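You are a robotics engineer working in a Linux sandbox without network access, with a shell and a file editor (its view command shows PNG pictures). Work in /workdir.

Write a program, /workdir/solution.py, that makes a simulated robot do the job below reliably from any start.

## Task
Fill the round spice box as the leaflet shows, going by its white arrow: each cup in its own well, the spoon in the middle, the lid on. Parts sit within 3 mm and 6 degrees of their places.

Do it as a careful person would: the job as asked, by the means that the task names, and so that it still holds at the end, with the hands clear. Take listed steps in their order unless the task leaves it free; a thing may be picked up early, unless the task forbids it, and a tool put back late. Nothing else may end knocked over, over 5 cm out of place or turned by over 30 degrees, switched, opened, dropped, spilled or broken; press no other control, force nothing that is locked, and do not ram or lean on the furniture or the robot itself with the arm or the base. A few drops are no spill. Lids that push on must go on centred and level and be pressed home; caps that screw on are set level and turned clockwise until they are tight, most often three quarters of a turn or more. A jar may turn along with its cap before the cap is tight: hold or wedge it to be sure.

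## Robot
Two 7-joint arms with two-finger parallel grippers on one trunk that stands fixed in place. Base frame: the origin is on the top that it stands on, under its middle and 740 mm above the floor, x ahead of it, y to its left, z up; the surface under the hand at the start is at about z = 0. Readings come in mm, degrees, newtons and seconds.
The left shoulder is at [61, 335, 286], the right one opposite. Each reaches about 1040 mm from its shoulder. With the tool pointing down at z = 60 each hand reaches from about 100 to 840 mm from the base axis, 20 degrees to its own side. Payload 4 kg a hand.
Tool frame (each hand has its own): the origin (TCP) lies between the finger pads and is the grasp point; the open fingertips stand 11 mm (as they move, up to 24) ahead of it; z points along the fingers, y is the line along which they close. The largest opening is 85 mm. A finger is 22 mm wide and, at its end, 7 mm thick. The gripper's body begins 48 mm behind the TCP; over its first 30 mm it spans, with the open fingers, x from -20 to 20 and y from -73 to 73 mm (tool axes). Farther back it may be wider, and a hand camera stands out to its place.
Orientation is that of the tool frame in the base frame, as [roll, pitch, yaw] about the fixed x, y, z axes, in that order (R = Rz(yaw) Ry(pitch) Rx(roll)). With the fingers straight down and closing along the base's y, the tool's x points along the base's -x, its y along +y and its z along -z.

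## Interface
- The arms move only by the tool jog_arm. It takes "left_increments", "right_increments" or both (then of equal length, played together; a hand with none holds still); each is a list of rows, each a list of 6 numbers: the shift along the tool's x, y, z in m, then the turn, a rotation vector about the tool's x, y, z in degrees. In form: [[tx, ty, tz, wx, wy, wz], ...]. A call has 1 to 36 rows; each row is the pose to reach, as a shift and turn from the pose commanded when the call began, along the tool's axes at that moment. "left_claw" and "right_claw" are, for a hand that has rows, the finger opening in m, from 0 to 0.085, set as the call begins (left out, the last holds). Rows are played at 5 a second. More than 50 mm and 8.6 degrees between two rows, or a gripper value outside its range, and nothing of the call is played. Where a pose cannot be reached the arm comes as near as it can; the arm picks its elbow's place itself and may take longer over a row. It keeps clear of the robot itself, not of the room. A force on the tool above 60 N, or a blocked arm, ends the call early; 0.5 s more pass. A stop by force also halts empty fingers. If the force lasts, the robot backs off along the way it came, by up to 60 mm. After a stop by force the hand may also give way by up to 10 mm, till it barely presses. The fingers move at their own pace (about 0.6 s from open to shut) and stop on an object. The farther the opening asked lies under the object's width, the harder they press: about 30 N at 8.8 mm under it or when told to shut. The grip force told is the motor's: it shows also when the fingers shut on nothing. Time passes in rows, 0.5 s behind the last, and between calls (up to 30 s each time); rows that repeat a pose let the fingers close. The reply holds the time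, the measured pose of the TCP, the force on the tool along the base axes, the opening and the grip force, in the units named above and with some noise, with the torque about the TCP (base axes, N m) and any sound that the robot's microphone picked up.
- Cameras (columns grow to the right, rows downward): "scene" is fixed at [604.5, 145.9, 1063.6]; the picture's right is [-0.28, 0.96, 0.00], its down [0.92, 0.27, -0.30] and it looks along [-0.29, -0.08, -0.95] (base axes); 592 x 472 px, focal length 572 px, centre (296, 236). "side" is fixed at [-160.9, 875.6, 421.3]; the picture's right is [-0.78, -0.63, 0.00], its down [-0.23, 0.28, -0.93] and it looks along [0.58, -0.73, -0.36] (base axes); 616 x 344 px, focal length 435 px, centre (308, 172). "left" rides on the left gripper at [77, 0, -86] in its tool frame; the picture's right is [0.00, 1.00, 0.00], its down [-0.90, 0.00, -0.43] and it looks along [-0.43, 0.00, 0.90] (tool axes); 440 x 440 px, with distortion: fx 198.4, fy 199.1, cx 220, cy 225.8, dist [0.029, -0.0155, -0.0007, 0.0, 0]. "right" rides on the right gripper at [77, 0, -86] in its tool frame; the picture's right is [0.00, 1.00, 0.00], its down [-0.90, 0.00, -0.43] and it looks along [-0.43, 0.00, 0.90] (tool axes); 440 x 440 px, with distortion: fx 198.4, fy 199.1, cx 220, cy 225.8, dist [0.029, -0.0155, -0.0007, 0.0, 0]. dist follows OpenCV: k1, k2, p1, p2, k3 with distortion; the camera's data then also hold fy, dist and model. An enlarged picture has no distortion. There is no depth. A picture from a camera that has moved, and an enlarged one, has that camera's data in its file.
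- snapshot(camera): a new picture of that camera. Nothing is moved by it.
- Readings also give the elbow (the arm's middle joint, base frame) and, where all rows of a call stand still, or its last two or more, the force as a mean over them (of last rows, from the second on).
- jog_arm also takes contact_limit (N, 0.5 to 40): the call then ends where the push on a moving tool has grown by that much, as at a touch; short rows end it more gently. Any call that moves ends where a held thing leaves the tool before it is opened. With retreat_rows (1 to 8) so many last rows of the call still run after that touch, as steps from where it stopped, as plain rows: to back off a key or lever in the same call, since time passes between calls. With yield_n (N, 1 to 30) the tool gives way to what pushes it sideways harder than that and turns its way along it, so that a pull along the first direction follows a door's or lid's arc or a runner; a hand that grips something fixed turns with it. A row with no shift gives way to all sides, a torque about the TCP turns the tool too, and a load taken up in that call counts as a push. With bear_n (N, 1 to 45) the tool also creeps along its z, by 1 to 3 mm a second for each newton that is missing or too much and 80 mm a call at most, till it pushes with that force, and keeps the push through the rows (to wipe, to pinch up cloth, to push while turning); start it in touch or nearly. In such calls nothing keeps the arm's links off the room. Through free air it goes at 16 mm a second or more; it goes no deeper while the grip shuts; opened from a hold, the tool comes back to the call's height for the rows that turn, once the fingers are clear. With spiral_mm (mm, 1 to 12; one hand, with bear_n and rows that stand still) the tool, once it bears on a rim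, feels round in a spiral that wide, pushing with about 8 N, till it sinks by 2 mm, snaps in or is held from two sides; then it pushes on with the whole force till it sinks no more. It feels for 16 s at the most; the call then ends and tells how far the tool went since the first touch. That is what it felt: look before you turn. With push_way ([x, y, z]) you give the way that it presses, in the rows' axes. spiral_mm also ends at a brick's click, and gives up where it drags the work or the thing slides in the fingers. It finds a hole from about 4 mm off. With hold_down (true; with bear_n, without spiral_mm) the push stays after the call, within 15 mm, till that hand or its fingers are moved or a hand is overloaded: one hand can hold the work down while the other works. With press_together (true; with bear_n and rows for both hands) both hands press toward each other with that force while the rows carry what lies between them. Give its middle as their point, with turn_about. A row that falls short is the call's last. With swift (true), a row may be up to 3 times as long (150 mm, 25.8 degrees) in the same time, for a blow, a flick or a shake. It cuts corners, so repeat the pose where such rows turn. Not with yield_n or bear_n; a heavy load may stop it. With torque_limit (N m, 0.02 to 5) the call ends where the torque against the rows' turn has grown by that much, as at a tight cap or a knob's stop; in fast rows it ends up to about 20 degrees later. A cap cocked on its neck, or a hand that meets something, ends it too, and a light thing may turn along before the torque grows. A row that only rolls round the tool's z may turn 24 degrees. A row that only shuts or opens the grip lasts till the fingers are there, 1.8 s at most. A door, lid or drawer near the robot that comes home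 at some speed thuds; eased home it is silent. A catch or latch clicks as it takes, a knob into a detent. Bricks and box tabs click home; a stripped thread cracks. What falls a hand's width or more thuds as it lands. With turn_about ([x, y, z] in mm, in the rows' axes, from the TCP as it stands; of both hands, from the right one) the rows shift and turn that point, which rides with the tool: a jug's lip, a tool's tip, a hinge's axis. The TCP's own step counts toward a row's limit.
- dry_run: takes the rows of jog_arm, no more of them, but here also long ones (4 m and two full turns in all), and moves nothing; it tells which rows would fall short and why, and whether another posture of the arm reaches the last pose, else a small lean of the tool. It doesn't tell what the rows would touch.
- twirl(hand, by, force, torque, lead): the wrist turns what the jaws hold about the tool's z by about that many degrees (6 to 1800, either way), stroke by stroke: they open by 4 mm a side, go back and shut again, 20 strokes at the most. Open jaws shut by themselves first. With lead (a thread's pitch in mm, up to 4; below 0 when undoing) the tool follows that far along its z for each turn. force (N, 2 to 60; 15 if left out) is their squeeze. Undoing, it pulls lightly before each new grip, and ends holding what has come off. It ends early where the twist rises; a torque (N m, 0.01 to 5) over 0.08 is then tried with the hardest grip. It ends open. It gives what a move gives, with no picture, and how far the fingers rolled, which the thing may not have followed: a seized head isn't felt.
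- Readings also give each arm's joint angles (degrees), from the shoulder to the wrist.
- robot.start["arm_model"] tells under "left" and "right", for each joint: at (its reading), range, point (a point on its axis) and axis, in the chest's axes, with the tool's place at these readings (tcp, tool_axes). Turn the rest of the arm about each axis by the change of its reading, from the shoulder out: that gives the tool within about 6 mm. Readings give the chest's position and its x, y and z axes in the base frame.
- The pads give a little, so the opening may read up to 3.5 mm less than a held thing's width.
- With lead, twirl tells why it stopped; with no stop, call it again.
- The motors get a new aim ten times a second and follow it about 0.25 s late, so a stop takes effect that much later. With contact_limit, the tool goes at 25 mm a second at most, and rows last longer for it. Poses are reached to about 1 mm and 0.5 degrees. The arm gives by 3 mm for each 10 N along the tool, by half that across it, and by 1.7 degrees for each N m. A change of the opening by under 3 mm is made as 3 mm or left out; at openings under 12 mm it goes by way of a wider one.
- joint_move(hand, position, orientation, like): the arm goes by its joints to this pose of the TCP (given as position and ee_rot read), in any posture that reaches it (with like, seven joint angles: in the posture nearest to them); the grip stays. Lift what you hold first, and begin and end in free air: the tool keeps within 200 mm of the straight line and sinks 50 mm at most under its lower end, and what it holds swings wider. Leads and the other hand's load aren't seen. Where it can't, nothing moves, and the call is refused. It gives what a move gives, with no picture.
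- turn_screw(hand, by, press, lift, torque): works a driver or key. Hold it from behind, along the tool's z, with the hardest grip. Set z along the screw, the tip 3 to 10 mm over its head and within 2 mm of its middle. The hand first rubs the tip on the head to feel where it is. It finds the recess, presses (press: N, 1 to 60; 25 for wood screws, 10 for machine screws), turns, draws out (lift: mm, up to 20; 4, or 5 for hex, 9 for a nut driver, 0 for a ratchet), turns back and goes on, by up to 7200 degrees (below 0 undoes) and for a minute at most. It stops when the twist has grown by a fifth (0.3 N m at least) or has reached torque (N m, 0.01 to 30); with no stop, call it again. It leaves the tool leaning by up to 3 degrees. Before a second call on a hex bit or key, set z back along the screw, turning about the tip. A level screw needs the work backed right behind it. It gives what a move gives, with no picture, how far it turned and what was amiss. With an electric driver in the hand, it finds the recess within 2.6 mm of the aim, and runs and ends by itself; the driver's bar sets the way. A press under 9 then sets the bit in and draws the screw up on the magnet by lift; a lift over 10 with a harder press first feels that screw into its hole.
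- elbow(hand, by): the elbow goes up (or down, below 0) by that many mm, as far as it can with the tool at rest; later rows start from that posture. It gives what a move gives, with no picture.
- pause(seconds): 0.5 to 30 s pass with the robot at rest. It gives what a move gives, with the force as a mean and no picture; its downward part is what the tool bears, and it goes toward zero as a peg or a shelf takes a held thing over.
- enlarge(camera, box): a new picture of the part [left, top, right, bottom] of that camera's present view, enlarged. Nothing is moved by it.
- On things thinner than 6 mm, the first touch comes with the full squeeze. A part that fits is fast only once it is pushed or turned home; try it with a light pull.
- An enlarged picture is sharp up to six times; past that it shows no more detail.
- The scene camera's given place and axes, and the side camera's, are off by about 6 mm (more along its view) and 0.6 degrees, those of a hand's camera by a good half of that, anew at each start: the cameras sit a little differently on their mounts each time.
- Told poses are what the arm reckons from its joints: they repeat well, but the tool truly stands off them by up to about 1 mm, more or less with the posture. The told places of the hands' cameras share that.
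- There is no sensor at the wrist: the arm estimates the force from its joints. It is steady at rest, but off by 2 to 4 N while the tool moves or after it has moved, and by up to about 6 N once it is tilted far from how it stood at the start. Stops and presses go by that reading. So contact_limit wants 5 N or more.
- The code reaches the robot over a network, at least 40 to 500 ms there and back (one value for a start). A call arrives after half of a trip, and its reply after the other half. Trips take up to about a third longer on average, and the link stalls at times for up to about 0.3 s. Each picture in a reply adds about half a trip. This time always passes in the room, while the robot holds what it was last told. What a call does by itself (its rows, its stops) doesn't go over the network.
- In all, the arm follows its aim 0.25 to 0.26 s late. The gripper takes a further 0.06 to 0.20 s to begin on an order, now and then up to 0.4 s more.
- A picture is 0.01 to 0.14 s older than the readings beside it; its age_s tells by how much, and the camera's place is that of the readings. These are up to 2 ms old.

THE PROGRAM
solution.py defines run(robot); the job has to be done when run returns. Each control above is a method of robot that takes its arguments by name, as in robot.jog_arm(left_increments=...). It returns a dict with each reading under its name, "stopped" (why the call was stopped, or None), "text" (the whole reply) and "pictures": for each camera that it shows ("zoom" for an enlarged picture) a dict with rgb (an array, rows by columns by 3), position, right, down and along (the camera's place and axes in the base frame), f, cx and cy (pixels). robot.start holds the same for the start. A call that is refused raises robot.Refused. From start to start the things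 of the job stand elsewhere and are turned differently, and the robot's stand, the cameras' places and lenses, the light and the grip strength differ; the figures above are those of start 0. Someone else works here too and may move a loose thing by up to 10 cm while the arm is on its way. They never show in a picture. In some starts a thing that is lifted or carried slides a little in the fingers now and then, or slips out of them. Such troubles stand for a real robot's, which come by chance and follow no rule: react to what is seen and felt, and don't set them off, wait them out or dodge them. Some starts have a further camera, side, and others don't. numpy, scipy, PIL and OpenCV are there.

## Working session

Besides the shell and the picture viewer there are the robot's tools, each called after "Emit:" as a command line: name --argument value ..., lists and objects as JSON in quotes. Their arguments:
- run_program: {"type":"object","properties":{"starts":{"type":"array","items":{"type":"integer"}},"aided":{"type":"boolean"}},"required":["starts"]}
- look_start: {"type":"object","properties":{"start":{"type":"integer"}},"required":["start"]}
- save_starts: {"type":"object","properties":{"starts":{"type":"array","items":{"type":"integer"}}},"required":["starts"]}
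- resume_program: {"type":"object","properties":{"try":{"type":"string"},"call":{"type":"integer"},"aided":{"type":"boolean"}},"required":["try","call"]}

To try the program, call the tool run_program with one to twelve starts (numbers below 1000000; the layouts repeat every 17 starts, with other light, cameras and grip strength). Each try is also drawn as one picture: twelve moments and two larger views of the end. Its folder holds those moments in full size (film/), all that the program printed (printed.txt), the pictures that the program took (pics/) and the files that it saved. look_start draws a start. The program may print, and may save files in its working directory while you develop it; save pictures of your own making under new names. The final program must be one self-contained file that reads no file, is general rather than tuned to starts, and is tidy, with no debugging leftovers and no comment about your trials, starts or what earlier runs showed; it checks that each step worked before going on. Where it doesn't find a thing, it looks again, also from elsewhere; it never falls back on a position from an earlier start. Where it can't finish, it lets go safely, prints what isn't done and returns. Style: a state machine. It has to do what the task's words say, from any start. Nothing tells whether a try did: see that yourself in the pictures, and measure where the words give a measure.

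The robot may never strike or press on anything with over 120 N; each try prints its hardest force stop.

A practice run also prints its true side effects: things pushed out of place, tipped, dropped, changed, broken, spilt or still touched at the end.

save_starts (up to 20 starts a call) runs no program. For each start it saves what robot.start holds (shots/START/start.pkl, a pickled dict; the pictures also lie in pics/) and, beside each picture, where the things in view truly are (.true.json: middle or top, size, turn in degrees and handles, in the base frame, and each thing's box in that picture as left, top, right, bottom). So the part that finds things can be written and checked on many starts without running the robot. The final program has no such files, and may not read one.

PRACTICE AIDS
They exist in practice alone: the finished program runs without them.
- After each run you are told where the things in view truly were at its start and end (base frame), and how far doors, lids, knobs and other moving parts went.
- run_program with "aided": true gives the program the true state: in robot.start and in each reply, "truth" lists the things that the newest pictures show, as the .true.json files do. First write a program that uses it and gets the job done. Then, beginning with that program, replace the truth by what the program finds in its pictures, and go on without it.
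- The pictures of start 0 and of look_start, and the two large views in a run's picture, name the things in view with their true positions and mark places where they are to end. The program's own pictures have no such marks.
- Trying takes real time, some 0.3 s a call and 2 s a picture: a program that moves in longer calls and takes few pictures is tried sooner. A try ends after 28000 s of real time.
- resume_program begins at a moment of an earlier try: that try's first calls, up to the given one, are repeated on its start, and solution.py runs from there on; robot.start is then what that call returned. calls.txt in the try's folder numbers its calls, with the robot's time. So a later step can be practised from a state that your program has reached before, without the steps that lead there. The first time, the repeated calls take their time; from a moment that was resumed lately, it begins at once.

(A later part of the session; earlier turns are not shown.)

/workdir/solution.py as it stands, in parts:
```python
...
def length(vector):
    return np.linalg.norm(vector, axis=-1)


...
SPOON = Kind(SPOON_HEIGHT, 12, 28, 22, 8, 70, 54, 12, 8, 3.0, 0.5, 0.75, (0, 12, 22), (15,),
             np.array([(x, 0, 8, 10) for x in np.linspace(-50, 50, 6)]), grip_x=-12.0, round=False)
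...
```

```bash
cd /workdir && for s in 111 116; do grep -B2 -A9 "spoon align" runs/036_start$s/out.txt | cut -c1-130; echo; done; grep -A14 "lid: stopped" runs/036_start116/out.txt | cut -c1-130
```

```text
      fit_box at [ 302.8 -106.3    0.1] d=[-0.1  0.2  0.1] rot=[-0.   0.  -0.1] share=0.93
      held at [ 303.8 -107.5   55.4] d=[1.  0.6 1.5] rot=[-0.2  0.3  0.6]
314 t=417 cpu=0.3 spoon align 
317 t=423 cpu=0.0 spoon seat [-0.3 -0.2  0.4] w 11.9
      centre at [ 303.2 -106.3   15. ] d=[ 0.3  0.  -0. ] rot=[-0.  -0.  -1.1] share=0.86
321 t=423 cpu=0.0 spoon centre 
323 t=427 cpu=0.0 spoon release 
      fit_box at [ 302.8 -106.4    0.1] d=[-0.  -0.1  0.1] rot=[-0.  -0.   0.1] share=0.94
      measure at [ 302.9 -106.8   15.9] d=[ 0.  -0.1  0.4] rot=[ 0.3 -0.  -0. ] share=1.00
326 t=427 cpu=0.5 spoon verify 
332 t=439 cpu=1.7 lid approach [ 341.7 -371.5   70.4   80.     0. ] lean 0 LID crowd 4 cost 62
      measure at [ 338.5 -368.3    0.2] d=[-0.   0.1  0.1] rot=[-0. -0. -0.] share=0.80

      fit_box at [ 383.1 -153.7   -0. ] d=[ 0.4  0.6 -0. ] rot=[-0.  0.  0.] share=0.90
      held at [ 383.2 -155.1   52.7] d=[-0.5  0.1 -0.8] rot=[-0.   2.3 -0. ]
321 t=448 cpu=0.5 spoon align 
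324 t=456 cpu=0.0 spoon seat [ 0.1 -0.3 -0. ] w 11.9
      centre at [ 383.5 -154.3   15. ] d=[ 0.3 -0.6 -0. ] rot=[ 0.   0.  -0.6] share=0.83
328 t=456 cpu=0.1 spoon centre 
330 t=460 cpu=0.0 spoon release 
      fit_box at [ 383.1 -153.9   -0.1] d=[-0.  -0.2 -0.1] rot=[-0.  0.  0.] share=0.93
      measure at [ 383.4 -153.7   14.7] d=[ 0. -0.  0.] rot=[-0.2 -0.  -0.1] share=0.93
333 t=460 cpu=0.4 spoon verify 
337 t=465 cpu=1.1 lid approach [ 374.4 -405.6   70.3   50.     0. ] lean 0 LID crowd 4 cost 42
      measure at [ 371.2 -408.3   -0. ] d=[0. 0. 0.] rot=[-0.  0. -0.] share=0.80

!! lid: stopped in row 9 (right hand): the held thing left the tool; the commanded pose is now the measured one
349 t=478 cpu=0.8 lid recover 
353 t=500 cpu=5.2 lid scan middle [ 357.9 -393.1   29.4] yaw -102 pitch 0
371 t=509 cpu=1.7 lid approach [ 357.9 -393.1   69.9  -71.7    0. ] lean 0 LID crowd 4 cost 57
      measure at [ 358.  -393.3    0.4] d=[-0. -0. -0.] rot=[ 0. -0.  0.] share=0.84
374 t=509 cpu=0.8 lid inspect [ 357.9 -393.5    0.4] yaw -116 pitch 0
      measure at [ 357.9 -393.4    0.1] d=[-0.   0.1 -0. ] rot=[-0. -0.  0.] share=0.83
377 t=520 cpu=0.1 lid grasp 
383 t=524 cpu=0.9 lid carry 
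      fit_box at [ 383.2 -154.2    0.1] d=[-0.8  7.2  0.1] rot=[ 0.  -0.  -1.5] share=0.72
      held at [ 385.  -161.3   55.6] d=[ 0.7  0.5 -0.5] rot=[ 0.2 -0.1  0. ]
385 t=524 cpu=1.4 lid align 
387 t=534 cpu=0.0 lid seat [ 0.4  0.3 -0.3] w 25.2
391 t=538 cpu=0.0 lid release 
      fit_box at [ 383.2 -154.1    0.1] d=[-0.   0.1  0.1] rot=[-0.  0. -0.] share=0.63
```

```bash
cd /workdir && cat > dev/inj_off.py <<'E'

def inject():
    """Misjudges the held spoon by 2 mm along its length."""
    global measure_held
    plain = measure_held; sign = np.random.default_rng().choice([-1, 1])
    def measure_held(view, part, frame):
        foot, axes = plain(view, part, frame)
        return (foot + 2.0 * sign * axes[:, 0] if part.kind is SPOON else foot), axes
E
cat src/*.py dev/trace.py dev/inj_off.py > solution.py
```

```text
(no output)
```

Emit:
run_program --starts '[118,119,120,121,122,123,124,125]'

```text
start 118: the program ran to its end; ended at 455 s after 247 calls; force stops 0; side effects: none; picture: runs/037_start118/film.png
truly, at the start (base frame, mm): spice box middle [351.0, -74.0, 10.0], turned -91.0 degrees; turmeric cup middle [306.0, 140.0, 20.0], turned -90.0 degrees; clove cup middle [470.0, 304.0, 20.0], turned -90.0 degrees; rose petal cup middle [179.0, 394.0, 16.0], turned 9.0 degrees; cardamom cup middle [348.0, 310.0, 20.0], turned -117.0 degrees; chilli cup middle [466.0, 233.0, 20.0], turned -171.0 degrees; rock sugar cup middle [306.0, 222.0, 20.0], turned -90.0 degrees; cinnamon cup middle [388.0, 140.0, 20.0], turned -90.0 degrees; dried peel cup middle [470.0, 140.0, 20.0], turned -90.0 degrees; spice spoon middle [388.0, 222.0, 18.0], turned -90.0 degrees; clear lid middle [388.0, -318.0, 31.0], turned -90.0 degrees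; spice box leaflet middle [620.0, -48.0, 133.0], turned -90.0 degrees; napkin middle [315.0, 443.0, 20.0], its own corners [[324.0, 457.0, 1.0], [218.0, 387.0, 3.0], [215.0, 483.0, 8.0], [319.0, 418.0, 54.0]], 19% lying open; cup tray middle [388.0, 222.0, 7.0], turned -90.0 degrees
truly, at the end (base frame, mm): spice box middle [351.0, -74.0, 10.0], turned -91.0 degrees; turmeric cup middle [380.0, -147.0, 24.0], turned -102.0 degrees; clove cup middle [423.0, -105.0, 24.0], turned -104.0 degrees; rose petal cup middle [424.0, -46.0, 24.0], turned -81.0 degrees; cardamom cup middle [381.0, -2.0, 24.0], turned -155.0 degrees; chilli cup middle [322.0, -2.0, 24.0], turned 93.0 degrees; rock sugar cup middle [280.0, -44.0, 24.0], turned -98.0 degrees; cinnamon cup middle [279.0, -103.0, 24.0], turned -174.0 degrees; dried peel cup middle [321.0, -146.0, 24.0], turned -119.0 degrees; spice spoon middle [351.0, -76.0, 22.0], turned -91.0 degrees; clear lid middle [351.0, -74.0, 43.0], turned -42.0 degrees; napkin middle [315.0, 443.0, 20.0], its own corners [[324.0, 457.0, 1.0], [218.0, 387.0, 3.0], [215.0, 483.0, 8.0], [319.0, 418.0, 54.0]], 19% lying open; cup tray middle [388.0, 222.0, 7.0], turned -90.0 degrees
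The box is filled and its lid is on.

start 119: the program ran to its end; ended at 447 s after 248 calls; force stops 0; side effects: none; picture: runs/037_start119/film.png
truly, at the start (base frame, mm): spice box middle [373.0, 42.0, 10.0], turned -86.0 degrees; turmeric cup middle [195.0, 197.0, 16.0], turned 13.0 degrees; clove cup middle [485.0, 387.0, 20.0], turned 96.0 degrees; rose petal cup middle [142.0, 451.0, 16.0], turned 94.0 degrees; cardamom cup middle [388.0, 404.0, 20.0], turned -90.0 degrees; chilli cup middle [470.0, 322.0, 20.0], turned -90.0 degrees; rock sugar cup middle [306.0, 360.0, 20.0], turned -74.0 degrees; cinnamon cup middle [388.0, 240.0, 20.0], turned -90.0 degrees; dried peel cup middle [478.0, 256.0, 20.0], turned -104.0 degrees; spice spoon middle [388.0, 322.0, 18.0], turned -90.0 degrees; clear lid middle [388.0, -218.0, 31.0], turned -90.0 degrees; spice box leaflet middle [631.0, 77.0, 133.0], turned -89.0 degrees; napkin middle [315.0, 543.0, 20.0], its own corners [[324.0, 557.0, 1.0], [218.0, 487.0, 3.0], [215.0, 583.0, 8.0], [319.0, 518.0, 54.0]], 19% lying open; cup tray middle [388.0, 322.0, 7.0], turned -90.0 degrees
truly, at the end (base frame, mm): spice box middle [373.0, 42.0, 10.0], turned -86.0 degrees; turmeric cup middle [408.0, -27.0, 24.0], turned 89.0 degrees; clove cup middle [447.0, 17.0, 24.0], turned 79.0 degrees; rose petal cup middle [443.0, 77.0, 24.0], turned -6.0 degrees; cardamom cup middle [398.0, 116.0, 24.0], turned -140.0 degrees; chilli cup middle [338.0, 112.0, 24.0], turned -166.0 degrees; rock sugar cup middle [299.0, 66.0, 24.0], turned -152.0 degrees; cinnamon cup middle [303.0, 7.0, 24.0], turned -174.0 degrees; dried peel cup middle [348.0, -32.0, 24.0], turned -76.0 degrees;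 spice spoon middle [373.0, 43.0, 22.0], turned -85.0 degrees; clear lid middle [373.0, 42.0, 43.0], turned -65.0 degrees; napkin middle [315.0, 543.0, 20.0], its own corners [[324.0, 557.0, 1.0], [218.0, 487.0, 3.0], [215.0, 583.0, 8.0], [319.0, 518.0, 54.0]], 19% lying open; cup tray middle [388.0, 322.0, 7.0], turned -90.0 degrees
The box is filled and its lid is on.

start 120: the program ran to its end; ended at 456 s after 251 calls; force stops 0; side effects: none; picture: runs/037_start120/film.png
truly, at the start (base frame, mm): spice box middle [365.0, 45.0, 10.0], turned -90.0 degrees; turmeric cup middle [306.0, 240.0, 20.0], turned -90.0 degrees; clove cup middle [470.0, 404.0, 20.0], turned -90.0 degrees; rose petal cup middle [207.0, 388.0, 16.0], turned -82.0 degrees; cardamom cup middle [388.0, 404.0, 20.0], turned -90.0 degrees; chilli cup middle [470.0, 322.0, 20.0], turned -90.0 degrees; rock sugar cup middle [333.0, 336.0, 20.0], turned 75.0 degrees; cinnamon cup middle [388.0, 240.0, 20.0], turned -90.0 degrees; dried peel cup middle [470.0, 240.0, 20.0], turned -90.0 degrees; spice spoon middle [388.0, 322.0, 18.0], turned -90.0 degrees; clear lid middle [376.0, -209.0, 31.0], turned -93.0 degrees; spice box leaflet middle [620.0, 52.0, 133.0], turned -90.0 degrees; cup tray middle [388.0, 322.0, 7.0], turned -90.0 degrees; napkin middle [315.0, 543.0, 20.0], its own corners [[324.0, 557.0, 1.0], [218.0, 487.0, 3.0], [215.0, 583.0, 8.0], [319.0, 518.0, 54.0]], 19% lying open
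truly, at the end (base frame, mm): spice box middle [365.0, 45.0, 10.0], turned -90.0 degrees; turmeric cup middle [396.0, -27.0, 24.0], turned -74.0 degrees; clove cup middle [437.0, 15.0, 24.0], turned -102.0 degrees; rose petal cup middle [437.0, 75.0, 24.0], turned -104.0 degrees; cardamom cup middle [394.0, 117.0, 24.0], turned -138.0 degrees; chilli cup middle [335.0, 116.0, 24.0], turned -106.0 degrees; rock sugar cup middle [293.0, 74.0, 24.0], turned 3.0 degrees; cinnamon cup middle [294.0, 14.0, 24.0], turned -175.0 degrees; dried peel cup middle [336.0, -28.0, 24.0], turned -130.0 degrees; spice spoon middle [365.0, 43.0, 22.0], turned -89.0 degrees; clear lid middle [365.0, 45.0, 43.0], turned -67.0 degrees; napkin middle [315.0, 543.0, 20.0], its own corners [[324.0, 557.0, 1.0], [218.0, 487.0, 3.0], [215.0, 583.0, 8.0], [319.0, 518.0, 54.0]], 19% lying open; cup tray middle [388.0, 322.0, 7.0], turned -90.0 degrees
clove: stopped in row 6 (left hand): the held thing left the tool; the commanded pose is now the measured one
The box is filled and its lid is on.

start 121: the program ran to its end; ended at 577 s after 253 calls; force stops 0; side effects: none; picture: runs/037_start121/film.png
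truly, at the start (base frame, mm): spice box middle [348.0, -49.0, 10.0], turned -96.0 degrees; turmeric cup middle [116.0, 227.0, 16.0], turned 167.0 degrees; clove cup middle [470.0, 304.0, 20.0], turned -90.0 degrees; rose petal cup middle [196.0, 335.0, 16.0], turned -81.0 degrees; cardamom cup middle [399.0, 319.0, 20.0], turned 128.0 degrees; chilli cup middle [470.0, 222.0, 20.0], turned -90.0 degrees; rock sugar cup middle [306.0, 222.0, 20.0], turned -90.0 degrees; cinnamon cup middle [388.0, 140.0, 20.0], turned -90.0 degrees; dried peel cup middle [459.0, 149.0, 20.0], turned 2.0 degrees; spice spoon middle [388.0, 222.0, 18.0], turned -90.0 degrees; clear lid middle [378.0, -313.0, 31.0], turned -95.0 degrees; spice box leaflet middle [625.0, -66.0, 133.0], turned -89.0 degrees; cup tray middle [388.0, 222.0, 7.0], turned -90.0 degrees; napkin middle [315.0, 443.0, 20.0], its own corners [[324.0, 457.0, 1.0], [218.0, 387.0, 3.0], [215.0, 483.0, 8.0], [319.0, 418.0, 54.0]], 19% lying open
truly, at the end (base frame, mm): spice box middle [348.0, -49.0, 10.0], turned -96.0 degrees; turmeric cup middle [370.0, -123.0, 24.0], turned -98.0 degrees; clove cup middle [417.0, -87.0, 24.0], turned -98.0 degrees; rose petal cup middle [423.0, -27.0, 24.0], turned -121.0 degrees; cardamom cup middle [386.0, 19.0, 24.0], turned 84.0 degrees; chilli cup middle [327.0, 26.0, 24.0], turned -88.0 degrees; rock sugar cup middle [281.0, -11.0, 24.0], turned -133.0 degrees; cinnamon cup middle [273.0, -70.0, 24.0], turned -93.0 degrees; dried peel cup middle [310.0, -117.0, 24.0], turned -37.0 degrees; spice spoon middle [349.0, -48.0, 22.0], turned -96.0 degrees; clear lid middle [348.0, -49.0, 43.0], turned -49.0 degrees; napkin middle [315.0, 443.0, 20.0], its own corners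 [[324.0, 457.0, 1.0], [218.0, 387.0, 3.0], [215.0, 483.0, 8.0], [319.0, 418.0, 54.0]], 19% lying open; cup tray middle [388.0, 222.0, 7.0], turned -90.0 degrees
The box is filled and its lid is on.

start 122: the program ran to its end; ended at 465 s after 253 calls; force stops 0; side effects: none; picture: runs/037_start122/film.png
truly, at the start (base frame, mm): spice box middle [356.0, -60.0, 10.0], turned -90.0 degrees; turmeric cup middle [294.0, 140.0, 20.0], turned -113.0 degrees; clove cup middle [470.0, 304.0, 20.0], turned -90.0 degrees; rose petal cup middle [171.0, 363.0, 16.0], turned 0.0 degrees; cardamom cup middle [356.0, 310.0, 20.0], turned 162.0 degrees; chilli cup middle [442.0, 238.0, 20.0], turned 76.0 degrees; rock sugar cup middle [306.0, 222.0, 20.0], turned -90.0 degrees; cinnamon cup middle [388.0, 140.0, 20.0], turned -90.0 degrees; dried peel cup middle [470.0, 140.0, 20.0], turned -90.0 degrees; spice spoon middle [388.0, 222.0, 18.0], turned -90.0 degrees; clear lid middle [390.0, -309.0, 31.0], turned -92.0 degrees; spice box leaflet middle [634.0, -24.0, 133.0], turned -90.0 degrees; cup tray middle [388.0, 222.0, 7.0], turned -90.0 degrees; napkin middle [315.0, 443.0, 20.0], its own corners [[324.0, 457.0, 1.0], [218.0, 387.0, 3.0], [215.0, 483.0, 8.0], [319.0, 418.0, 54.0]], 19% lying open; letter i tile middle [536.0, 417.0, -159.0], turned -90.0 degrees
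truly, at the end (base frame, mm): spice box middle [356.0, -60.0, 10.0], turned -90.0 degrees; turmeric cup middle [386.0, -132.0, 24.0], turned -143.0 degrees; clove cup middle [428.0, -90.0, 24.0], turned -96.0 degrees; rose petal cup middle [428.0, -30.0, 24.0], turned -4.0 degrees; cardamom cup middle [386.0, 12.0, 24.0], turned 124.0 degrees; chilli cup middle [325.0, 12.0, 24.0], turned 80.0 degrees; rock sugar cup middle [284.0, -30.0, 24.0], turned -98.0 degrees; cinnamon cup middle [283.0, -90.0, 24.0], turned -174.0 degrees; dried peel cup middle [327.0, -132.0, 24.0], turned -130.0 degrees; spice spoon middle [356.0, -60.0, 22.0], turned -89.0 degrees; clear lid middle [356.0, -60.0, 43.0], turned -45.0 degrees; napkin middle [315.0, 443.0, 20.0], its own corners [[324.0, 457.0, 1.0], [218.0, 387.0, 3.0], [215.0, 483.0, 8.0], [319.0, 418.0, 54.0]], 19% lying open; cup tray middle [388.0, 222.0, 7.0], turned -90.0 degrees
lid: it has been moved
The box is filled and its lid is on.

start 123: the program ran to its end; ended at 460 s after 248 calls; force stops 0; side effects: none; picture: runs/037_start123/film.png
truly, at the start (base frame, mm): spice box middle [372.0, -49.0, 10.0], turned -95.0 degrees; turmeric cup middle [138.0, 134.0, 16.0], turned -60.0 degrees; clove cup middle [470.0, 304.0, 20.0], turned -90.0 degrees; rose petal cup middle [164.0, 254.0, 16.0], turned -98.0 degrees; cardamom cup middle [405.0, 304.0, 20.0], turned -94.0 degrees; chilli cup middle [470.0, 222.0, 20.0], turned -90.0 degrees; rock sugar cup middle [312.0, 195.0, 20.0], turned -103.0 degrees; cinnamon cup middle [388.0, 140.0, 20.0], turned -90.0 degrees; dried peel cup middle [470.0, 140.0, 20.0], turned -90.0 degrees; spice spoon middle [388.0, 222.0, 18.0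], turned -90.0 degrees; clear lid middle [371.0, -311.0, 31.0], turned -95.0 degrees; spice box leaflet middle [620.0, -48.0, 133.0], turned -90.0 degrees; cup tray middle [388.0, 222.0, 7.0], turned -90.0 degrees; napkin middle [315.0, 443.0, 20.0], its own corners [[324.0, 457.0, 1.0], [218.0, 387.0, 3.0], [215.0, 483.0, 8.0], [319.0, 418.0, 54.0]], 19% lying open
truly, at the end (base frame, mm): spice box middle [372.0, -49.0, 10.0], turned -95.0 degrees; turmeric cup middle [396.0, -122.0, 24.0], turned 46.0 degrees; clove cup middle [441.0, -84.0, 24.0], turned -98.0 degrees; rose petal cup middle [446.0, -24.0, 24.0], turned -86.0 degrees; cardamom cup middle [408.0, 20.0, 24.0], turned -130.0 degrees; chilli cup middle [347.0, 25.0, 24.0], turned -88.0 degrees; rock sugar cup middle [302.0, -13.0, 24.0], turned -137.0 degrees; cinnamon cup middle [297.0, -73.0, 24.0], turned -81.0 degrees; dried peel cup middle [336.0, -118.0, 24.0], turned -130.0 degrees; spice spoon middle [372.0, -49.0, 22.0], turned -95.0 degrees; clear lid middle [371.0, -49.0, 43.0], turned -50.0 degrees; napkin middle [315.0, 443.0, 20.0], its own corners [[324.0, 457.0, 1.0], [218.0, 387.0, 3.0], [215.0, 483.0, 8.0], [319.0, 418.0, 54.0]], 19% lying open; cup tray middle [388.0, 222.0, 7.0], turned -90.0 degrees
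cinnamon: it has been moved
The box is filled and its lid is on.

start 124: the program ran to its end; ended at 433 s after 247 calls; force stops 0; side effects: none; picture: runs/037_start124/film.png
truly, at the start (base frame, mm): spice box middle [377.0, -48.0, 10.0], turned -88.0 degrees; turmeric cup middle [170.0, 120.0, 16.0], turned -54.0 degrees; clove cup middle [470.0, 304.0, 20.0], turned -90.0 degrees; rose petal cup middle [177.0, 315.0, 16.0], turned 73.0 degrees; cardamom cup middle [388.0, 304.0, 20.0], turned -90.0 degrees; chilli cup middle [439.0, 230.0, 20.0], turned -90.0 degrees; rock sugar cup middle [306.0, 222.0, 20.0], turned -90.0 degrees; cinnamon cup middle [400.0, 132.0, 20.0], turned 148.0 degrees; dried peel cup middle [470.0, 140.0, 20.0], turned -90.0 degrees; spice spoon middle [388.0, 222.0, 18.0], turned -90.0 degrees; clear lid middle [359.0, -317.0, 31.0], turned -87.0 degrees; spice box leaflet middle [620.0, -48.0, 133.0], turned -90.0 degrees; cup tray middle [388.0, 222.0, 7.0], turned -90.0 degrees; napkin middle [315.0, 443.0, 20.0], its own corners [[324.0, 457.0, 1.0], [218.0, 387.0, 3.0], [215.0, 483.0, 8.0], [319.0, 418.0, 54.0]], 19% lying open
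truly, at the end (base frame, mm): spice box middle [377.0, -49.0, 10.0], turned -88.0 degrees; turmeric cup middle [410.0, -120.0, 24.0], turned 42.0 degrees; clove cup middle [451.0, -76.0, 24.0], turned -106.0 degrees; rose petal cup middle [448.0, -16.0, 24.0], turned -156.0 degrees; cardamom cup middle [404.0, 25.0, 24.0], turned -124.0 degrees; chilli cup middle [343.0, 22.0, 24.0], turned -76.0 degrees; rock sugar cup middle [303.0, -21.0, 24.0], turned -132.0 degrees; cinnamon cup middle [306.0, -82.0, 24.0], turned 138.0 degrees; dried peel cup middle [351.0, -122.0, 24.0], turned -110.0 degrees; spice spoon middle [376.0, -48.0, 22.0], turned -88.0 degrees; clear lid middle [377.0, -49.0, 43.0], turned -46.0 degrees; napkin middle [315.0, 443.0, 20.0], its own corners [[324.0, 457.0, 1.0], [218.0, 387.0, 3.0], [215.0, 483.0, 8.0], [319.0, 418.0, 54.0]], 19% lying open; cup tray middle [388.0, 222.0, 7.0], turned -90.0 degrees
The box is filled and its lid is on.

start 125: the program ran to its end; ended at 719 s after 360 calls; force stops 0; side effects: none; picture: runs/037_start125/film.png
truly, at the start (base frame, mm): spice box middle [374.0, -144.0, 10.0], turned -49.0 degrees; turmeric cup middle [-16.0, -101.0, 16.0], turned 115.0 degrees; clove cup middle [188.0, 194.0, 20.0], turned -45.0 degrees; rose petal cup middle [-106.0, 14.0, 16.0], turned -35.0 degrees; cardamom cup middle [130.0, 136.0, 20.0], turned -45.0 degrees; chilli cup middle [247.0, 148.0, 20.0], turned -28.0 degrees; rock sugar cup middle [130.0, 20.0, 20.0], turned -45.0 degrees; cinnamon cup middle [246.0, 20.0, 20.0], turned -45.0 degrees; dried peel cup middle [304.0, 78.0, 20.0], turned -45.0 degrees; spice spoon middle [188.0, 78.0, 18.0], turned -45.0 degrees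; clear lid middle [570.0, -304.0, 31.0], turned -45.0 degrees; spice box leaflet middle [543.0, 51.0, 133.0], turned -45.0 degrees; cup tray middle [188.0, 78.0, 7.0], turned -45.0 degrees
truly, at the end (base frame, mm): spice box middle [374.0, -144.0, 10.0], turned -49.0 degrees; turmeric cup middle [443.0, -179.0, 24.0], turned 36.0 degrees; clove cup middle [448.0, -120.0, 24.0], turned -31.0 degrees; rose petal cup middle [409.0, -75.0, 24.0], turned -59.0 degrees; cardamom cup middle [349.0, -71.0, 24.0], turned -10.0 degrees; chilli cup middle [304.0, -109.0, 24.0], turned 32.0 degrees; rock sugar cup middle [299.0, -169.0, 24.0], turned -119.0 degrees; cinnamon cup middle [338.0, -214.0, 24.0], turned -51.0 degrees; dried peel cup middle [398.0, -218.0, 24.0], turned -89.0 degrees; spice spoon middle [374.0, -144.0, 22.0], turned -49.0 degrees; clear lid middle [373.0, -144.0, 43.0], turned -12.0 degrees; cup tray middle [188.0, 78.0, 7.0], turned -45.0 degrees; napkin middle [-20.0, 182.0, 20.0], its own corners [[-23.0, 199.0, 1.0], [-48.0, 74.0, 3.0], [-119.0, 140.0, 8.0], [1.0, 167.0, 54.0]], 19% lying open
turmeric: stopped in row 12 (right hand): the held thing left the tool; the commanded pose is now the measured one
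turmeric: it is not where it was seen
dried peel: stopped in row 9 (right hand): the held thing left the tool; the commanded pose is now the measured one
The box is filled and its lid is on.
```

```bash
cd /workdir; grep -A8 "spoon align" runs/037_start118/out.txt | head -60; echo ------; grep -A8 "spoon align" runs/037_start120/out.txt | head -60; wc -l src/*
```

```text
286 t=372 cpu=0.3 spoon align 
289 t=380 cpu=0.0 spoon seat [-0.1  0.3 -0.1] w 12.0
      centre at [351.8 -75.9  15. ] d=[ 0.1 -0.5 -0. ] rot=[-0.  -0.  -0.3] share=0.88
293 t=380 cpu=0.0 spoon centre 
295 t=384 cpu=0.0 spoon release 
      fit_box at [351.6 -75.2   0. ] d=[-0.1  0.3  0. ] rot=[0.  0.  0.1] share=0.95
      measure at [351.9 -76.9  14. ] d=[ 0.  -0.1 -0.1] rot=[-0.2  0.  -0.1] share=0.90
298 t=384 cpu=0.3 spoon verify 
304 t=416 cpu=2.7 lid calibrate [-1.9, -0.2, -5.94, -0.09, 0.19, 0.12] [352.  -74.8   0. ]
------
291 t=369 cpu=0.3 spoon align 
294 t=377 cpu=0.0 spoon seat [ 0.2 -0.2  0.2] w 12.0
      centre at [365.1  43.7  15. ] d=[ 0.2 -1.  -0. ] rot=[-0.   0.   0.1] share=0.79
298 t=377 cpu=0.0 spoon centre 
300 t=381 cpu=0.0 spoon release 
      fit_box at [365.   44.6   0.1] d=[ 0.1 -0.1  0.1] rot=[0. 0. 0.] share=0.96
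      measure at [365.   42.7  14.6] d=[ 0.  -0.2  0.2] rot=[-0.3 -0.   0. ] share=0.91
303 t=381 cpu=0.3 spoon verify 
309 t=416 cpu=3.1 lid calibrate [2.47, -0.02, -4.41, -0.15, 0.2, 0.05] [364.8  44.3   0. ]
    19 src/00_head.py
    26 src/05_const.py
   127 src/10_kin.py
   113 src/12_room.py
   192 src/13_parts.py
   229 src/14_plan.py
    73 src/20_view.py
   141 src/22_fit.py
    85 src/23_shapes.py
   411 src/24_find.py
   177 src/40_hand.py
   236 src/50_bench.py
   445 src/60_job.py
  2274 total
```

```bash
cd /workdir; cat src/60_job.py
```

```text
# ---------------------------------------------------------------- the job

class State(Enum):
    """Each state is carried out by the method of Job that has its name, which gives the next one."""
    SURVEY = "survey"
    CHOOSE = "choose"
    SEARCH = "search"
    SCAN = "scan"
    CALIBRATE = "calibrate"
    APPROACH = "approach"
    INSPECT = "inspect"
    GRASP = "grasp"
    CARRY = "carry"
    ALIGN = "align"
    SEAT = "seat"
    CENTRE = "centre"
    RELEASE = "release"
    VERIFY = "verify"
    SET_DOWN = "set_down"
    RECOVER = "recover"
    GIVE_UP = "give_up"
    FINISH = "finish"
    DONE = "done"


class Job:
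    MOST_VISITS = 20  # to one state, for one thing
    MOST_KNOCKS = 3

    def __init__(self, robot):
        self.rig = Rig(robot)
        self.bench = Bench(self.rig)
        self.random = np.random.default_rng()
        self.visits = Counter()
        self.wanted = "leaflet"   # the thing that is being dealt with
        self.hand = None
        self.pick = None          # the planned grasp
        self.shunned = []         # yaws of grasps that failed on this part
        self.other_hand = False   # whether to try the hand that is farther from it
        self.held = None          # the part in the fingers, at the place where it was taken
        self.grip = None          # its foot and axes in the tool frame
        self.seat_pose = None

    def run(self):
        state = State.SURVEY
        while state is not State.DONE:
            self.visits[self.wanted, state] += 1
            hopeless = self.visits[self.wanted, state] > self.MOST_VISITS or self.rig.knocks > self.MOST_KNOCKS
            if hopeless and state not in (State.CHOOSE, State.FINISH):
                state = State.GIVE_UP
            try:
                state = getattr(self, state.value)()
            except (Setback, ArithmeticError, LookupError, TypeError, ValueError, cv2.error) as setback:
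                print(f"{self.wanted}: {setback}")
                state = {State.GIVE_UP: State.FINISH, State.FINISH: State.DONE}.get(state, State.RECOVER)
        left = self.bench.left_to_do()
        print("Not done: " + ", ".join(left) if left else "The box is filled and its lid is on.")

    # Moves that several states share.

    def planner(self, but=None):
        return Planner(self.hand.arm, self.bench.obstacles(but) + self.rig.other(self.hand).obstacles())

    def use(self, hand):
        """Goes on with this hand, once the other is out of its way."""
        if not self.rig.other(hand).parked:
            self.park(self.rig.other(hand))
        self.hand = hand

    def travel(self, postures):
        """Takes the empty hand to the first of these postures that it has a clear way to."""
        for joints in postures[:4]:
            path = self.planner().joint_path(self.hand.joints, joints, self.hand.width)
            if path is not None:
                return self.hand.swing(path)
        raise Setback(f"the {self.hand.name} arm has no clear way")

    def travel_to(self, poses, costs=0.0):
        """Takes the empty hand to whichever of these poses suits best."""
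        index, joints, crowded = self.planner().postures(poses, 85)
        costs = (costs + np.zeros(len(poses)))[index] + crowded + 0.1 * np.abs(joints - self.hand.joints).sum(-1) + 0.2 * np.abs(joints[:, 2])
        self.travel(joints[np.argsort(costs)])

    def park(self, hand):
        self.hand, side = hand, np.sign(hand.arm.base[1])
        poses = np.array([(*(hand.arm.base + reach * heading(side * out) + 330 * UP), side * out + yaw, 0)
                          for yaw in (90, -90, 180) for out in (0, 20, 40, 60, 80) for reach in (200, 260)])
        self.travel_to(poses, 500 * ~self.bench.on_table(poses, 120) - 0.5 * side * poses[:, 1])
        hand.parked = True

    def retreat(self, distance):
        """Draws the hand back, upward or along the tool, whichever is freer."""
        pose, planner = self.hand.pose, self.planner(self.wanted)
        ways = np.array([share * distance * way for share in (1, 0.5) for way in (UP, -pose_axes(pose)[:, 2])])
        ends = shifted(pose, ways)
        taken, costs = planner.track(np.array([self.hand.joints] * len(ways)), spread(pose + 0 * ends, ends, 5)[:, 1:])
        self.hand.shift(ways[np.argmin(costs + planner.arm_cost(taken[:, 2:], self.hand.width) - 2 * length(ways))])

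    def lift_clear(self):
        self.retreat(max(self.held.kind.carry_height - self.in_hand().foot[2], 2.0))

    def close_up(self, part):
        return self.hand.close_up(part.top, 130 if part.kind is LID else 55)

    def examine(self, part):
        """The part as the hand's camera measures it, from a second side too unless it stands as thought; None if it is not there."""
        views, others = [self.close_up(part)], self.bench.neighbours(part.name) if part.toppled else []
        found, fallen_spoon = measure(views, part, others), part.name == "spoon" and "spoon" in self.bench.scanned
        doubtful = found.share < part.kind.sure_share or abs(found.pitch - part.pitch) > 3
        if doubtful or part.toppled or fallen_spoon:
            pose = self.hand.pose
            sides = shifted(pose, np.outer((35, -35), pose_axes(pose)[:, 1]))
            self.hand.glide([sides[self.planner().hand_cost(sides[:, None], self.hand.width).argmin()]])
            views.append(self.close_up(part))
            self.hand.glide([pose])
            found = measure(views, part, others, tipped=doubtful and not part.toppled)
        if part.toppled:
            doubt = openness(views, found.reversed(), self.hand.table_tone, others) - openness(views, found, self.hand.table_tone, others)
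            return None if found.share < 0.5 else found.reversed() if doubt > 0.5 else found
        if fallen_spoon:
            found = judged(views, found)
        if found.share > found.kind.least_share and (part.kind is not CUP or spice_of(views[0], found, self.hand.table_tone) == part.name):
            return found
        return None

    def plan_pick(self, part):
        """The best grasp from which a part can be put in its place, or else set down for a new grasp; None if there is none."""
        picks = []
        for goal in [self.bench.goal(part.name)] * part.placeable + self.bench.resting_places(part):
            for lean in part.leans():
                picks += filter(None, [self.planner(part.name).pick(part, goal, lean, self.hand.joints, self.shunned)])
                if picks and min(pick.cost for pick in picks) < 110 + 3 * abs(lean) * (not part.toppled):
                    break
            if picks:
                break
        return min(picks, key=lambda pick: pick.cost + abs(pick.lean), default=None)

    def in_hand(self):
        """The held part where it is now, as far as that is known."""
        foot, axes = self.grip
        return self.held.posed(self.hand.position + self.hand.axes @ foot, self.hand.axes @ axes)

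    def note_grip(self, foot, axes):
        self.grip = (foot - self.hand.position) @ self.hand.axes, self.hand.axes.T @ axes

    def bring(self, goals):
        """Carries the held part over the first of these places that it has a clear way to; False if there is none.

        A cup is kept over bare ground where it can be. The spoon crosses the ring over a cup, as it could jam between two.
        """
        planner, joints, part, (box, axes) = self.planner(), self.hand.joints, self.in_hand(), self.bench.box
        for goal in goals:
            _, corners, cost = planner.carry(joints[None], self.hand.pose[None], np.zeros(1), part, goal)
            if cost < BLOCKED:
                if part.name in SPICES:
                    corners = planner.skirt(joints, corners, cost, part, goal, self.bench.hazard)
                elif part.kind is SPOON and length((goal.foot - box)[:2]) < BOX_RADIUS < length((part.foot - box)[:2]):
                    corners = planner.lengthwise(joints, corners, part, goal, bearing(axes[:, 0]) + WELL_ANGLES)
                self.hand.glide(corners[1:])
                return True
        return False

    def check_grip(self):
        if not self.hand.holds(self.held.kind):
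            raise Setback("it is no longer in the fingers")

    # The states.

    def survey(self):
        """Takes in the first pictures, moves both arms out of the scene camera's way and looks again."""
        if self.hand is None:
            for hand in (None, *self.rig.hands.values()):
                self.bench.look(hand, picture=self.rig.robot.start["pictures"][hand.name if hand else "scene"])
        for name in reversed(HANDS):
            self.park(self.rig.hands[name])
        self.bench.look()
        return State.CHOOSE

    def choose(self):
        """Picks the next thing to deal with, and the hand for it."""
        bench = self.bench
        if not bench.left_to_do():
            return State.FINISH
        wanted = "leaflet" if not bench.wells else "box" if not bench.box else bench.left_to_do()[0]
        if wanted != self.wanted:
            self.wanted, self.shunned, self.other_hand = wanted, [], False
        if wanted not in bench.loose or (wanted not in SPICES and bench.scanned.get(wanted) == []):
            return State.SCAN if wanted in bench.scanned else State.SEARCH
        hand = self.rig.nearest([bench.loose[wanted].foot, bench.box[0]])
        self.use(self.rig.other(hand) if self.other_hand else hand)
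        return State.APPROACH if self.hand.calibrated else State.CALIBRATE

    def search(self):
        """Looks for a missing thing, from the place where a hand's camera sees most of its likely places."""
        if self.visits[self.wanted, State.SEARCH] % 4 == 2:
            self.park(self.hand)
            self.bench.look(wanted=self.wanted)
            return State.CHOOSE
        places = self.bench.likely_places(self.wanted, self.random)
        self.use(self.rig.nearest(places[:3]))
        hand, planner = self.hand, self.planner()
        places = places[np.argsort(length(places - hand.arm.base))[:3 * len(places) // 4 + 4]]
        spots = self.random.choice(places, 100)[:, :2] + self.random.normal(0, 120, (100, 2))
        poses = np.column_stack([spots, self.random.uniform((160, 0, 0), (330, 360, 15), (100, 3))])
        poses = poses[self.bench.on_table(poses, 20)]
        poses = poses[np.unique(planner.postures(poses, 85)[0])]
        seen = []
        for pose in poses:
            view = hand.camera.carried(pose[:3], pose_axes(pose))
            toward = view.position - places
            worth = view.shows(places, 30) * (toward[:, 2] > 0.45 * length(toward)) * np.minimum(1, 1.5 / np.abs(view.grain(places))) ** 2
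            blocking = [planner.pillar, *planner.obstacles, *gripper_blocks(pose[:3], pose_axes(pose), hand.width)]
            seen.append(np.mean(worth * ~hidden(view, places, blocking)))
        self.travel_to(poses, -1000 * np.array(seen))
        hand.set_opening(85)
        self.bench.look(hand, self.wanted)
        return State.CHOOSE

    def scan(self):
        """Looks from four sides at a place where a fallen part may lie."""
        bench, name, views = self.bench, self.wanted, []
        place = bench.next_scan(name)
        self.use(self.rig.nearest([place, bench.box[0]]))
        hand = self.hand
        if not hand.calibrated:
            return State.CALIBRATE
        for side in (135, 45, -45, -135):
            yaws = bearing(place - hand.arm.base) + side + np.array([0, -20, 20])
            poses = np.array([(*(place + out * heading(yaw) + z * UP), yaw, lean) for yaw in yaws
                              for out, z, lean in ((35, 150, -15), (50, 150, 0), (0, 190, 0))])
            with suppress(Setback):
                self.travel_to(poses, 15.0 * (np.arange(len(poses)) % 3))
            hand.set_opening(85)
            if name in bench.look(hand, name) and name in SPICES:
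                return State.CHOOSE
            views.append(hand.close_up(place + CUP_RADIUS * UP, SCAN_RADIUS + 20))
        bench.note_fallen(name, place, views, hand.table_tone)
        return State.CHOOSE if name in bench.loose else State.SEARCH

    def calibrate(self):
        """Views the box from three sides, to learn both its exact place and how the hand's camera sits."""
        hand, bench, views = self.hand, self.bench, []
        for side in (100, 180, 260):
            yaw = bearing(bench.box[0] - hand.arm.base) + side
            self.travel_to(np.array([(*(bench.box[0] + z * UP), yaw + off, 0) for z in (150, 180) for off in (0, -15, 15, -30, 30)]))
            hand.set_opening(85)
            bench.look(hand)
            views.append(hand.close_up(bench.box[0] + BOX_TOP * UP, 135))
        mount, origin, axes, share = calibrate(views, box_shape(bench.filled()), *bench.box, bench.contents())
        if share < 0.4:
            raise Setback("the views of the box disagree")
        hand.camera.remount(mount)
        hand.calibrated, bench.box = True, (origin, axes)
        return State.CHOOSE

    def approach(self):
        """Plans a grasp and goes there.

        A fallen part with little room round it is first lifted out in any way that serves, though less readily each time.
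        """
        part, picks = self.bench.loose[self.wanted], []
        for kind in part.holds():
            picks += filter(None, [self.plan_pick(part.recast(kind))])
            if picks and picks[-1].roomy:
                break
        preference = 15 + 20 * self.visits[self.wanted, State.SET_DOWN]
        self.pick = min(picks, key=lambda pick: pick.crowding - preference * (pick is picks[0]), default=None)
        if not self.pick:
            self.shunned, self.other_hand = [], not self.other_hand
            if not self.other_hand:
                self.bench.doubt(part.name)
            raise Setback(f"the {self.hand.name} hand has no way to grasp it")
        self.travel([self.pick.joints])
        self.hand.glide([self.pick.hover], opening=self.pick.part.opening)
        return State.INSPECT

    def inspect(self):
        """Looks whether the part and its neighbours are where the plan has them, and measures the part."""
        bench, name, pick = self.bench, self.wanted, self.pick
        expected = bench.loose[name]
        bench.look(self.hand, name)
        if length((bench.loose[name].top - expected.top)[:2]) > 25:
            return State.CHOOSE
        found = self.examine(bench.loose[name])
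        if not found:
            bench.doubt(name)
            raise Setback("it is not where it was seen")
        bench.loose[name], part = found, found.recast(pick.part.kind)
        if found.kind is not expected.kind:
            return State.APPROACH
        turn_needed = min(wrapped(part.grasp_yaws() - pick.grasp[3]), key=abs)
        grasp = part.grasps(pick.grasp[3:4] + turn_needed * (not part.kind.round or abs(turn_needed) > 5), pick.lean)[0]
        way = spread(shifted(grasp, -part.kind.hover * pose_axes(grasp)[:, 2]), grasp, 4)
        if length(grasp - pick.grasp) > 10 or self.planner(name).hand_cost(way, part.opening) > pick.crowding + 25:
            return State.APPROACH
        pick.part, pick.grasp = part, grasp
        return State.GRASP

    def grasp(self):
        """Goes down to the part, with a last look on the way, shuts the fingers on it and lifts it."""
        hand, part, grasp, seen = self.hand, self.pick.part, self.pick.grasp, self.bench.loose[self.wanted]
        hand.glide([shifted(grasp, -30 * pose_axes(grasp)[:, 2])])
        if not seen.toppled and measure([self.close_up(seen)], seen, []).share < 0.4 * seen.share:
            raise Setback("it has been moved")
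        hand.feel(grasp)
        if length(hand.position - grasp[:3]) > 4:
            self.shunned.append(grasp[3])
            raise Setback("the fingers met something on their way down")
        hand.set_opening(part.kind.width - 10)
        if not hand.holds(part.kind):
            hand.set_opening(part.opening)
            raise Setback("the fingers did not get hold of it")
        del self.bench.loose[part.name]
        self.held, self.shunned, self.other_hand = part, [], False
        self.note_grip(part.foot, part.axes)
        hand.glide(part.lifts(grasp[3:4], self.pick.lean, self.pick.backward)[0, 1:], stride=12)
        return State.CARRY

    def carry(self):
        """Brings the part over its place."""
        self.check_grip()
        return State.ALIGN if self.held.placeable and self.bring([self.bench.goal(self.wanted)]) else State.SET_DOWN

    def align(self):
        """Measures the box and the held part with the same camera, and works out the tool's pose for seating it."""
        self.check_grip()
        hand, bench, part = self.hand, self.bench, self.in_hand()
        pose, shadow = hand.pose, [] if part.kind is LID else [rod(part.foot + 8 * UP, part.foot + 24 * UP, 33)]
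        view = hand.close_up(hand.position, 400)
        if not bench.track_box(view, shadow):
            self.retreat(60)
            bench.look()
            bench.look(hand)
            raise Setback("the box is not where it was")
        goal = bench.goal(part.name)
        if length((goal.foot - part.foot)[:2]) > 15 or (not part.kind.round and abs(wrapped(goal.yaw - part.yaw)) > 8):
            return State.CARRY
        frame = turn_z(pose[3])
        foot, axes = measure_held(view if part.kind is LID else self.close_up(part), part, frame)
        self.note_grip(foot, axes)
        pitch = np.degrees(np.arctan2(frame[:, 0] @ axes[:, 2], axes[2, 2]))
        yaw = pose[3] + (0 if part.kind.round else wrapped(goal.yaw - bearing(axes[:, 0])))
        lean = pose[4] + pitch * (abs(pitch) > 2)
        self.seat_pose = np.append(goal.foot - tool_axes(yaw, lean) @ self.grip[0], [yaw, lean])
        return State.SEAT

    def seat(self):
        """Lowers the part till it rests. If it stops short it is lifted and aligned again; the second time, grasped anew."""
        hand, pose, kind = self.hand, self.seat_pose, self.held.kind
        tries = self.visits[self.wanted, State.SEAT]
        hand.glide([shifted(pose, (hand.pose[2] - pose[2]) * UP)])
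        if hand.feel(shifted(pose, kind.entry * UP), stride=5):
            hand.feel(shifted(pose, -4 * UP), stride=2, limit=kind.press)
        if kind.slack < hand.position[2] - pose[2] < kind.entry and tries % 4 == 0:
            hand.spiral()
        self.check_grip()
        if hand.position[2] < pose[2] + kind.slack:
            return State.CENTRE if kind is SPOON else State.RELEASE
        print(f"{self.wanted}: it did not go all the way down")
        self.lift_clear()
        return State.CARRY if tries % 2 else State.SET_DOWN

    def centre(self):
        """Shifts the spoon to the middle of its slot. Resting there it has a known height, so one view tells its place well."""
        hand, goal = self.hand, self.bench.goal("spoon")
        foot, _, share = fit_body([self.close_up(goal)], spoon_shape, goal.foot, goal.axes, np.array([3, 3, 0, 0, 0, 3]), (4, 3, 2, 1.5, 1))
        miss = (foot - goal.foot) @ goal.axes[:, 0]
        if share > SPOON.least_share and abs(miss) > 1.0:
            pose = shifted(hand.pose, -miss * goal.axes[:, 0])
            hand.glide([shifted(hand.pose, 3 * UP), shifted(pose, 3 * UP)])
            hand.feel(pose, stride=2, limit=SPOON.press)
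        self.check_grip()
        return State.RELEASE

    def release(self):
        self.hand.set_opening(self.held.kind.release)
        self.bench.loose[self.wanted], self.held = self.bench.goal(self.wanted), None
        self.retreat(60)
        return State.VERIFY

    def verify(self):
        """Measures the part in its place, against the box as the same camera sees it."""
        bench, name = self.bench, self.wanted
        bench.track_box(self.hand.close_up(self.hand.position, 400), [] if name == "lid" else bench.loose[name].obstacles())
        goal = bench.goal(name)
        part = self.examine(goal)
        if not part:
            bench.note_fall(name, goal.foot)
            raise Setback("it is not in its place")
        miss = length(at_height(part.foot, max(part.foot[2], goal.foot[2])) - goal.foot)
        askew = part.pitch or not part.placeable or (not part.kind.round and abs(wrapped(part.yaw - goal.yaw)) > 5)
        if miss > part.kind.slack or askew:
            bench.loose[name] = part
            raise Setback("it does not sit well in its place")
        del bench.loose[name]
        bench.seated.append(name)
        return State.CHOOSE

    def set_down(self):
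        """Sets the held part down on a free place or, with no way to one, on what lies under it.

        A part that was lifted out of a tight spot goes where there is room to turn it over, should that be needed.
        """
        places, sequel = self.bench.resting_places(self.in_hand()), self.held.kind.sequel
        turned = [replace(place, yaw=place.yaw + swing) for place in places for swing in (0, 50, -50, 100, -100) if sequel]
        picks = (self.plan_pick(place.recast(sequel)) for place in turned)
        self.bring(chain((place for place, pick in zip(turned, picks) if pick and pick.roomy), places))
        self.hand.feel(shifted(self.hand.pose, (self.held.kind.rest_height - 5 - self.in_hand().foot[2]) * UP))
        part, self.held = self.in_hand(), None
        self.bench.loose[part.name] = part.settled()
        if part.kind.rest_lean:
            self.bench.note_fall(part.name, part.foot)
        self.hand.set_opening(part.kind.release)
        self.retreat(60)
        return State.CHOOSE

    def recover(self):
        """After a setback: goes on with what is still held, or draws back and looks what has become of it."""
        if self.held and self.hand.holds(self.held.kind):
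            self.lift_clear()
            return State.CARRY
        if self.held:
            self.bench.note_fall(self.held.name, self.hand.position)
            self.held = None
        if self.hand.position[2] < 160:
            self.retreat(70)
        self.bench.look(self.hand, self.wanted)
        return State.CHOOSE

    def give_up(self):
        if self.held and self.hand.holds(self.held.kind):
            self.set_down()
        elif self.hand.position[2] < 160:
            self.retreat(70)
        return State.FINISH

    def finish(self):
        self.park(self.hand)
        return State.DONE


def run(robot):
    Job(robot).run()
```

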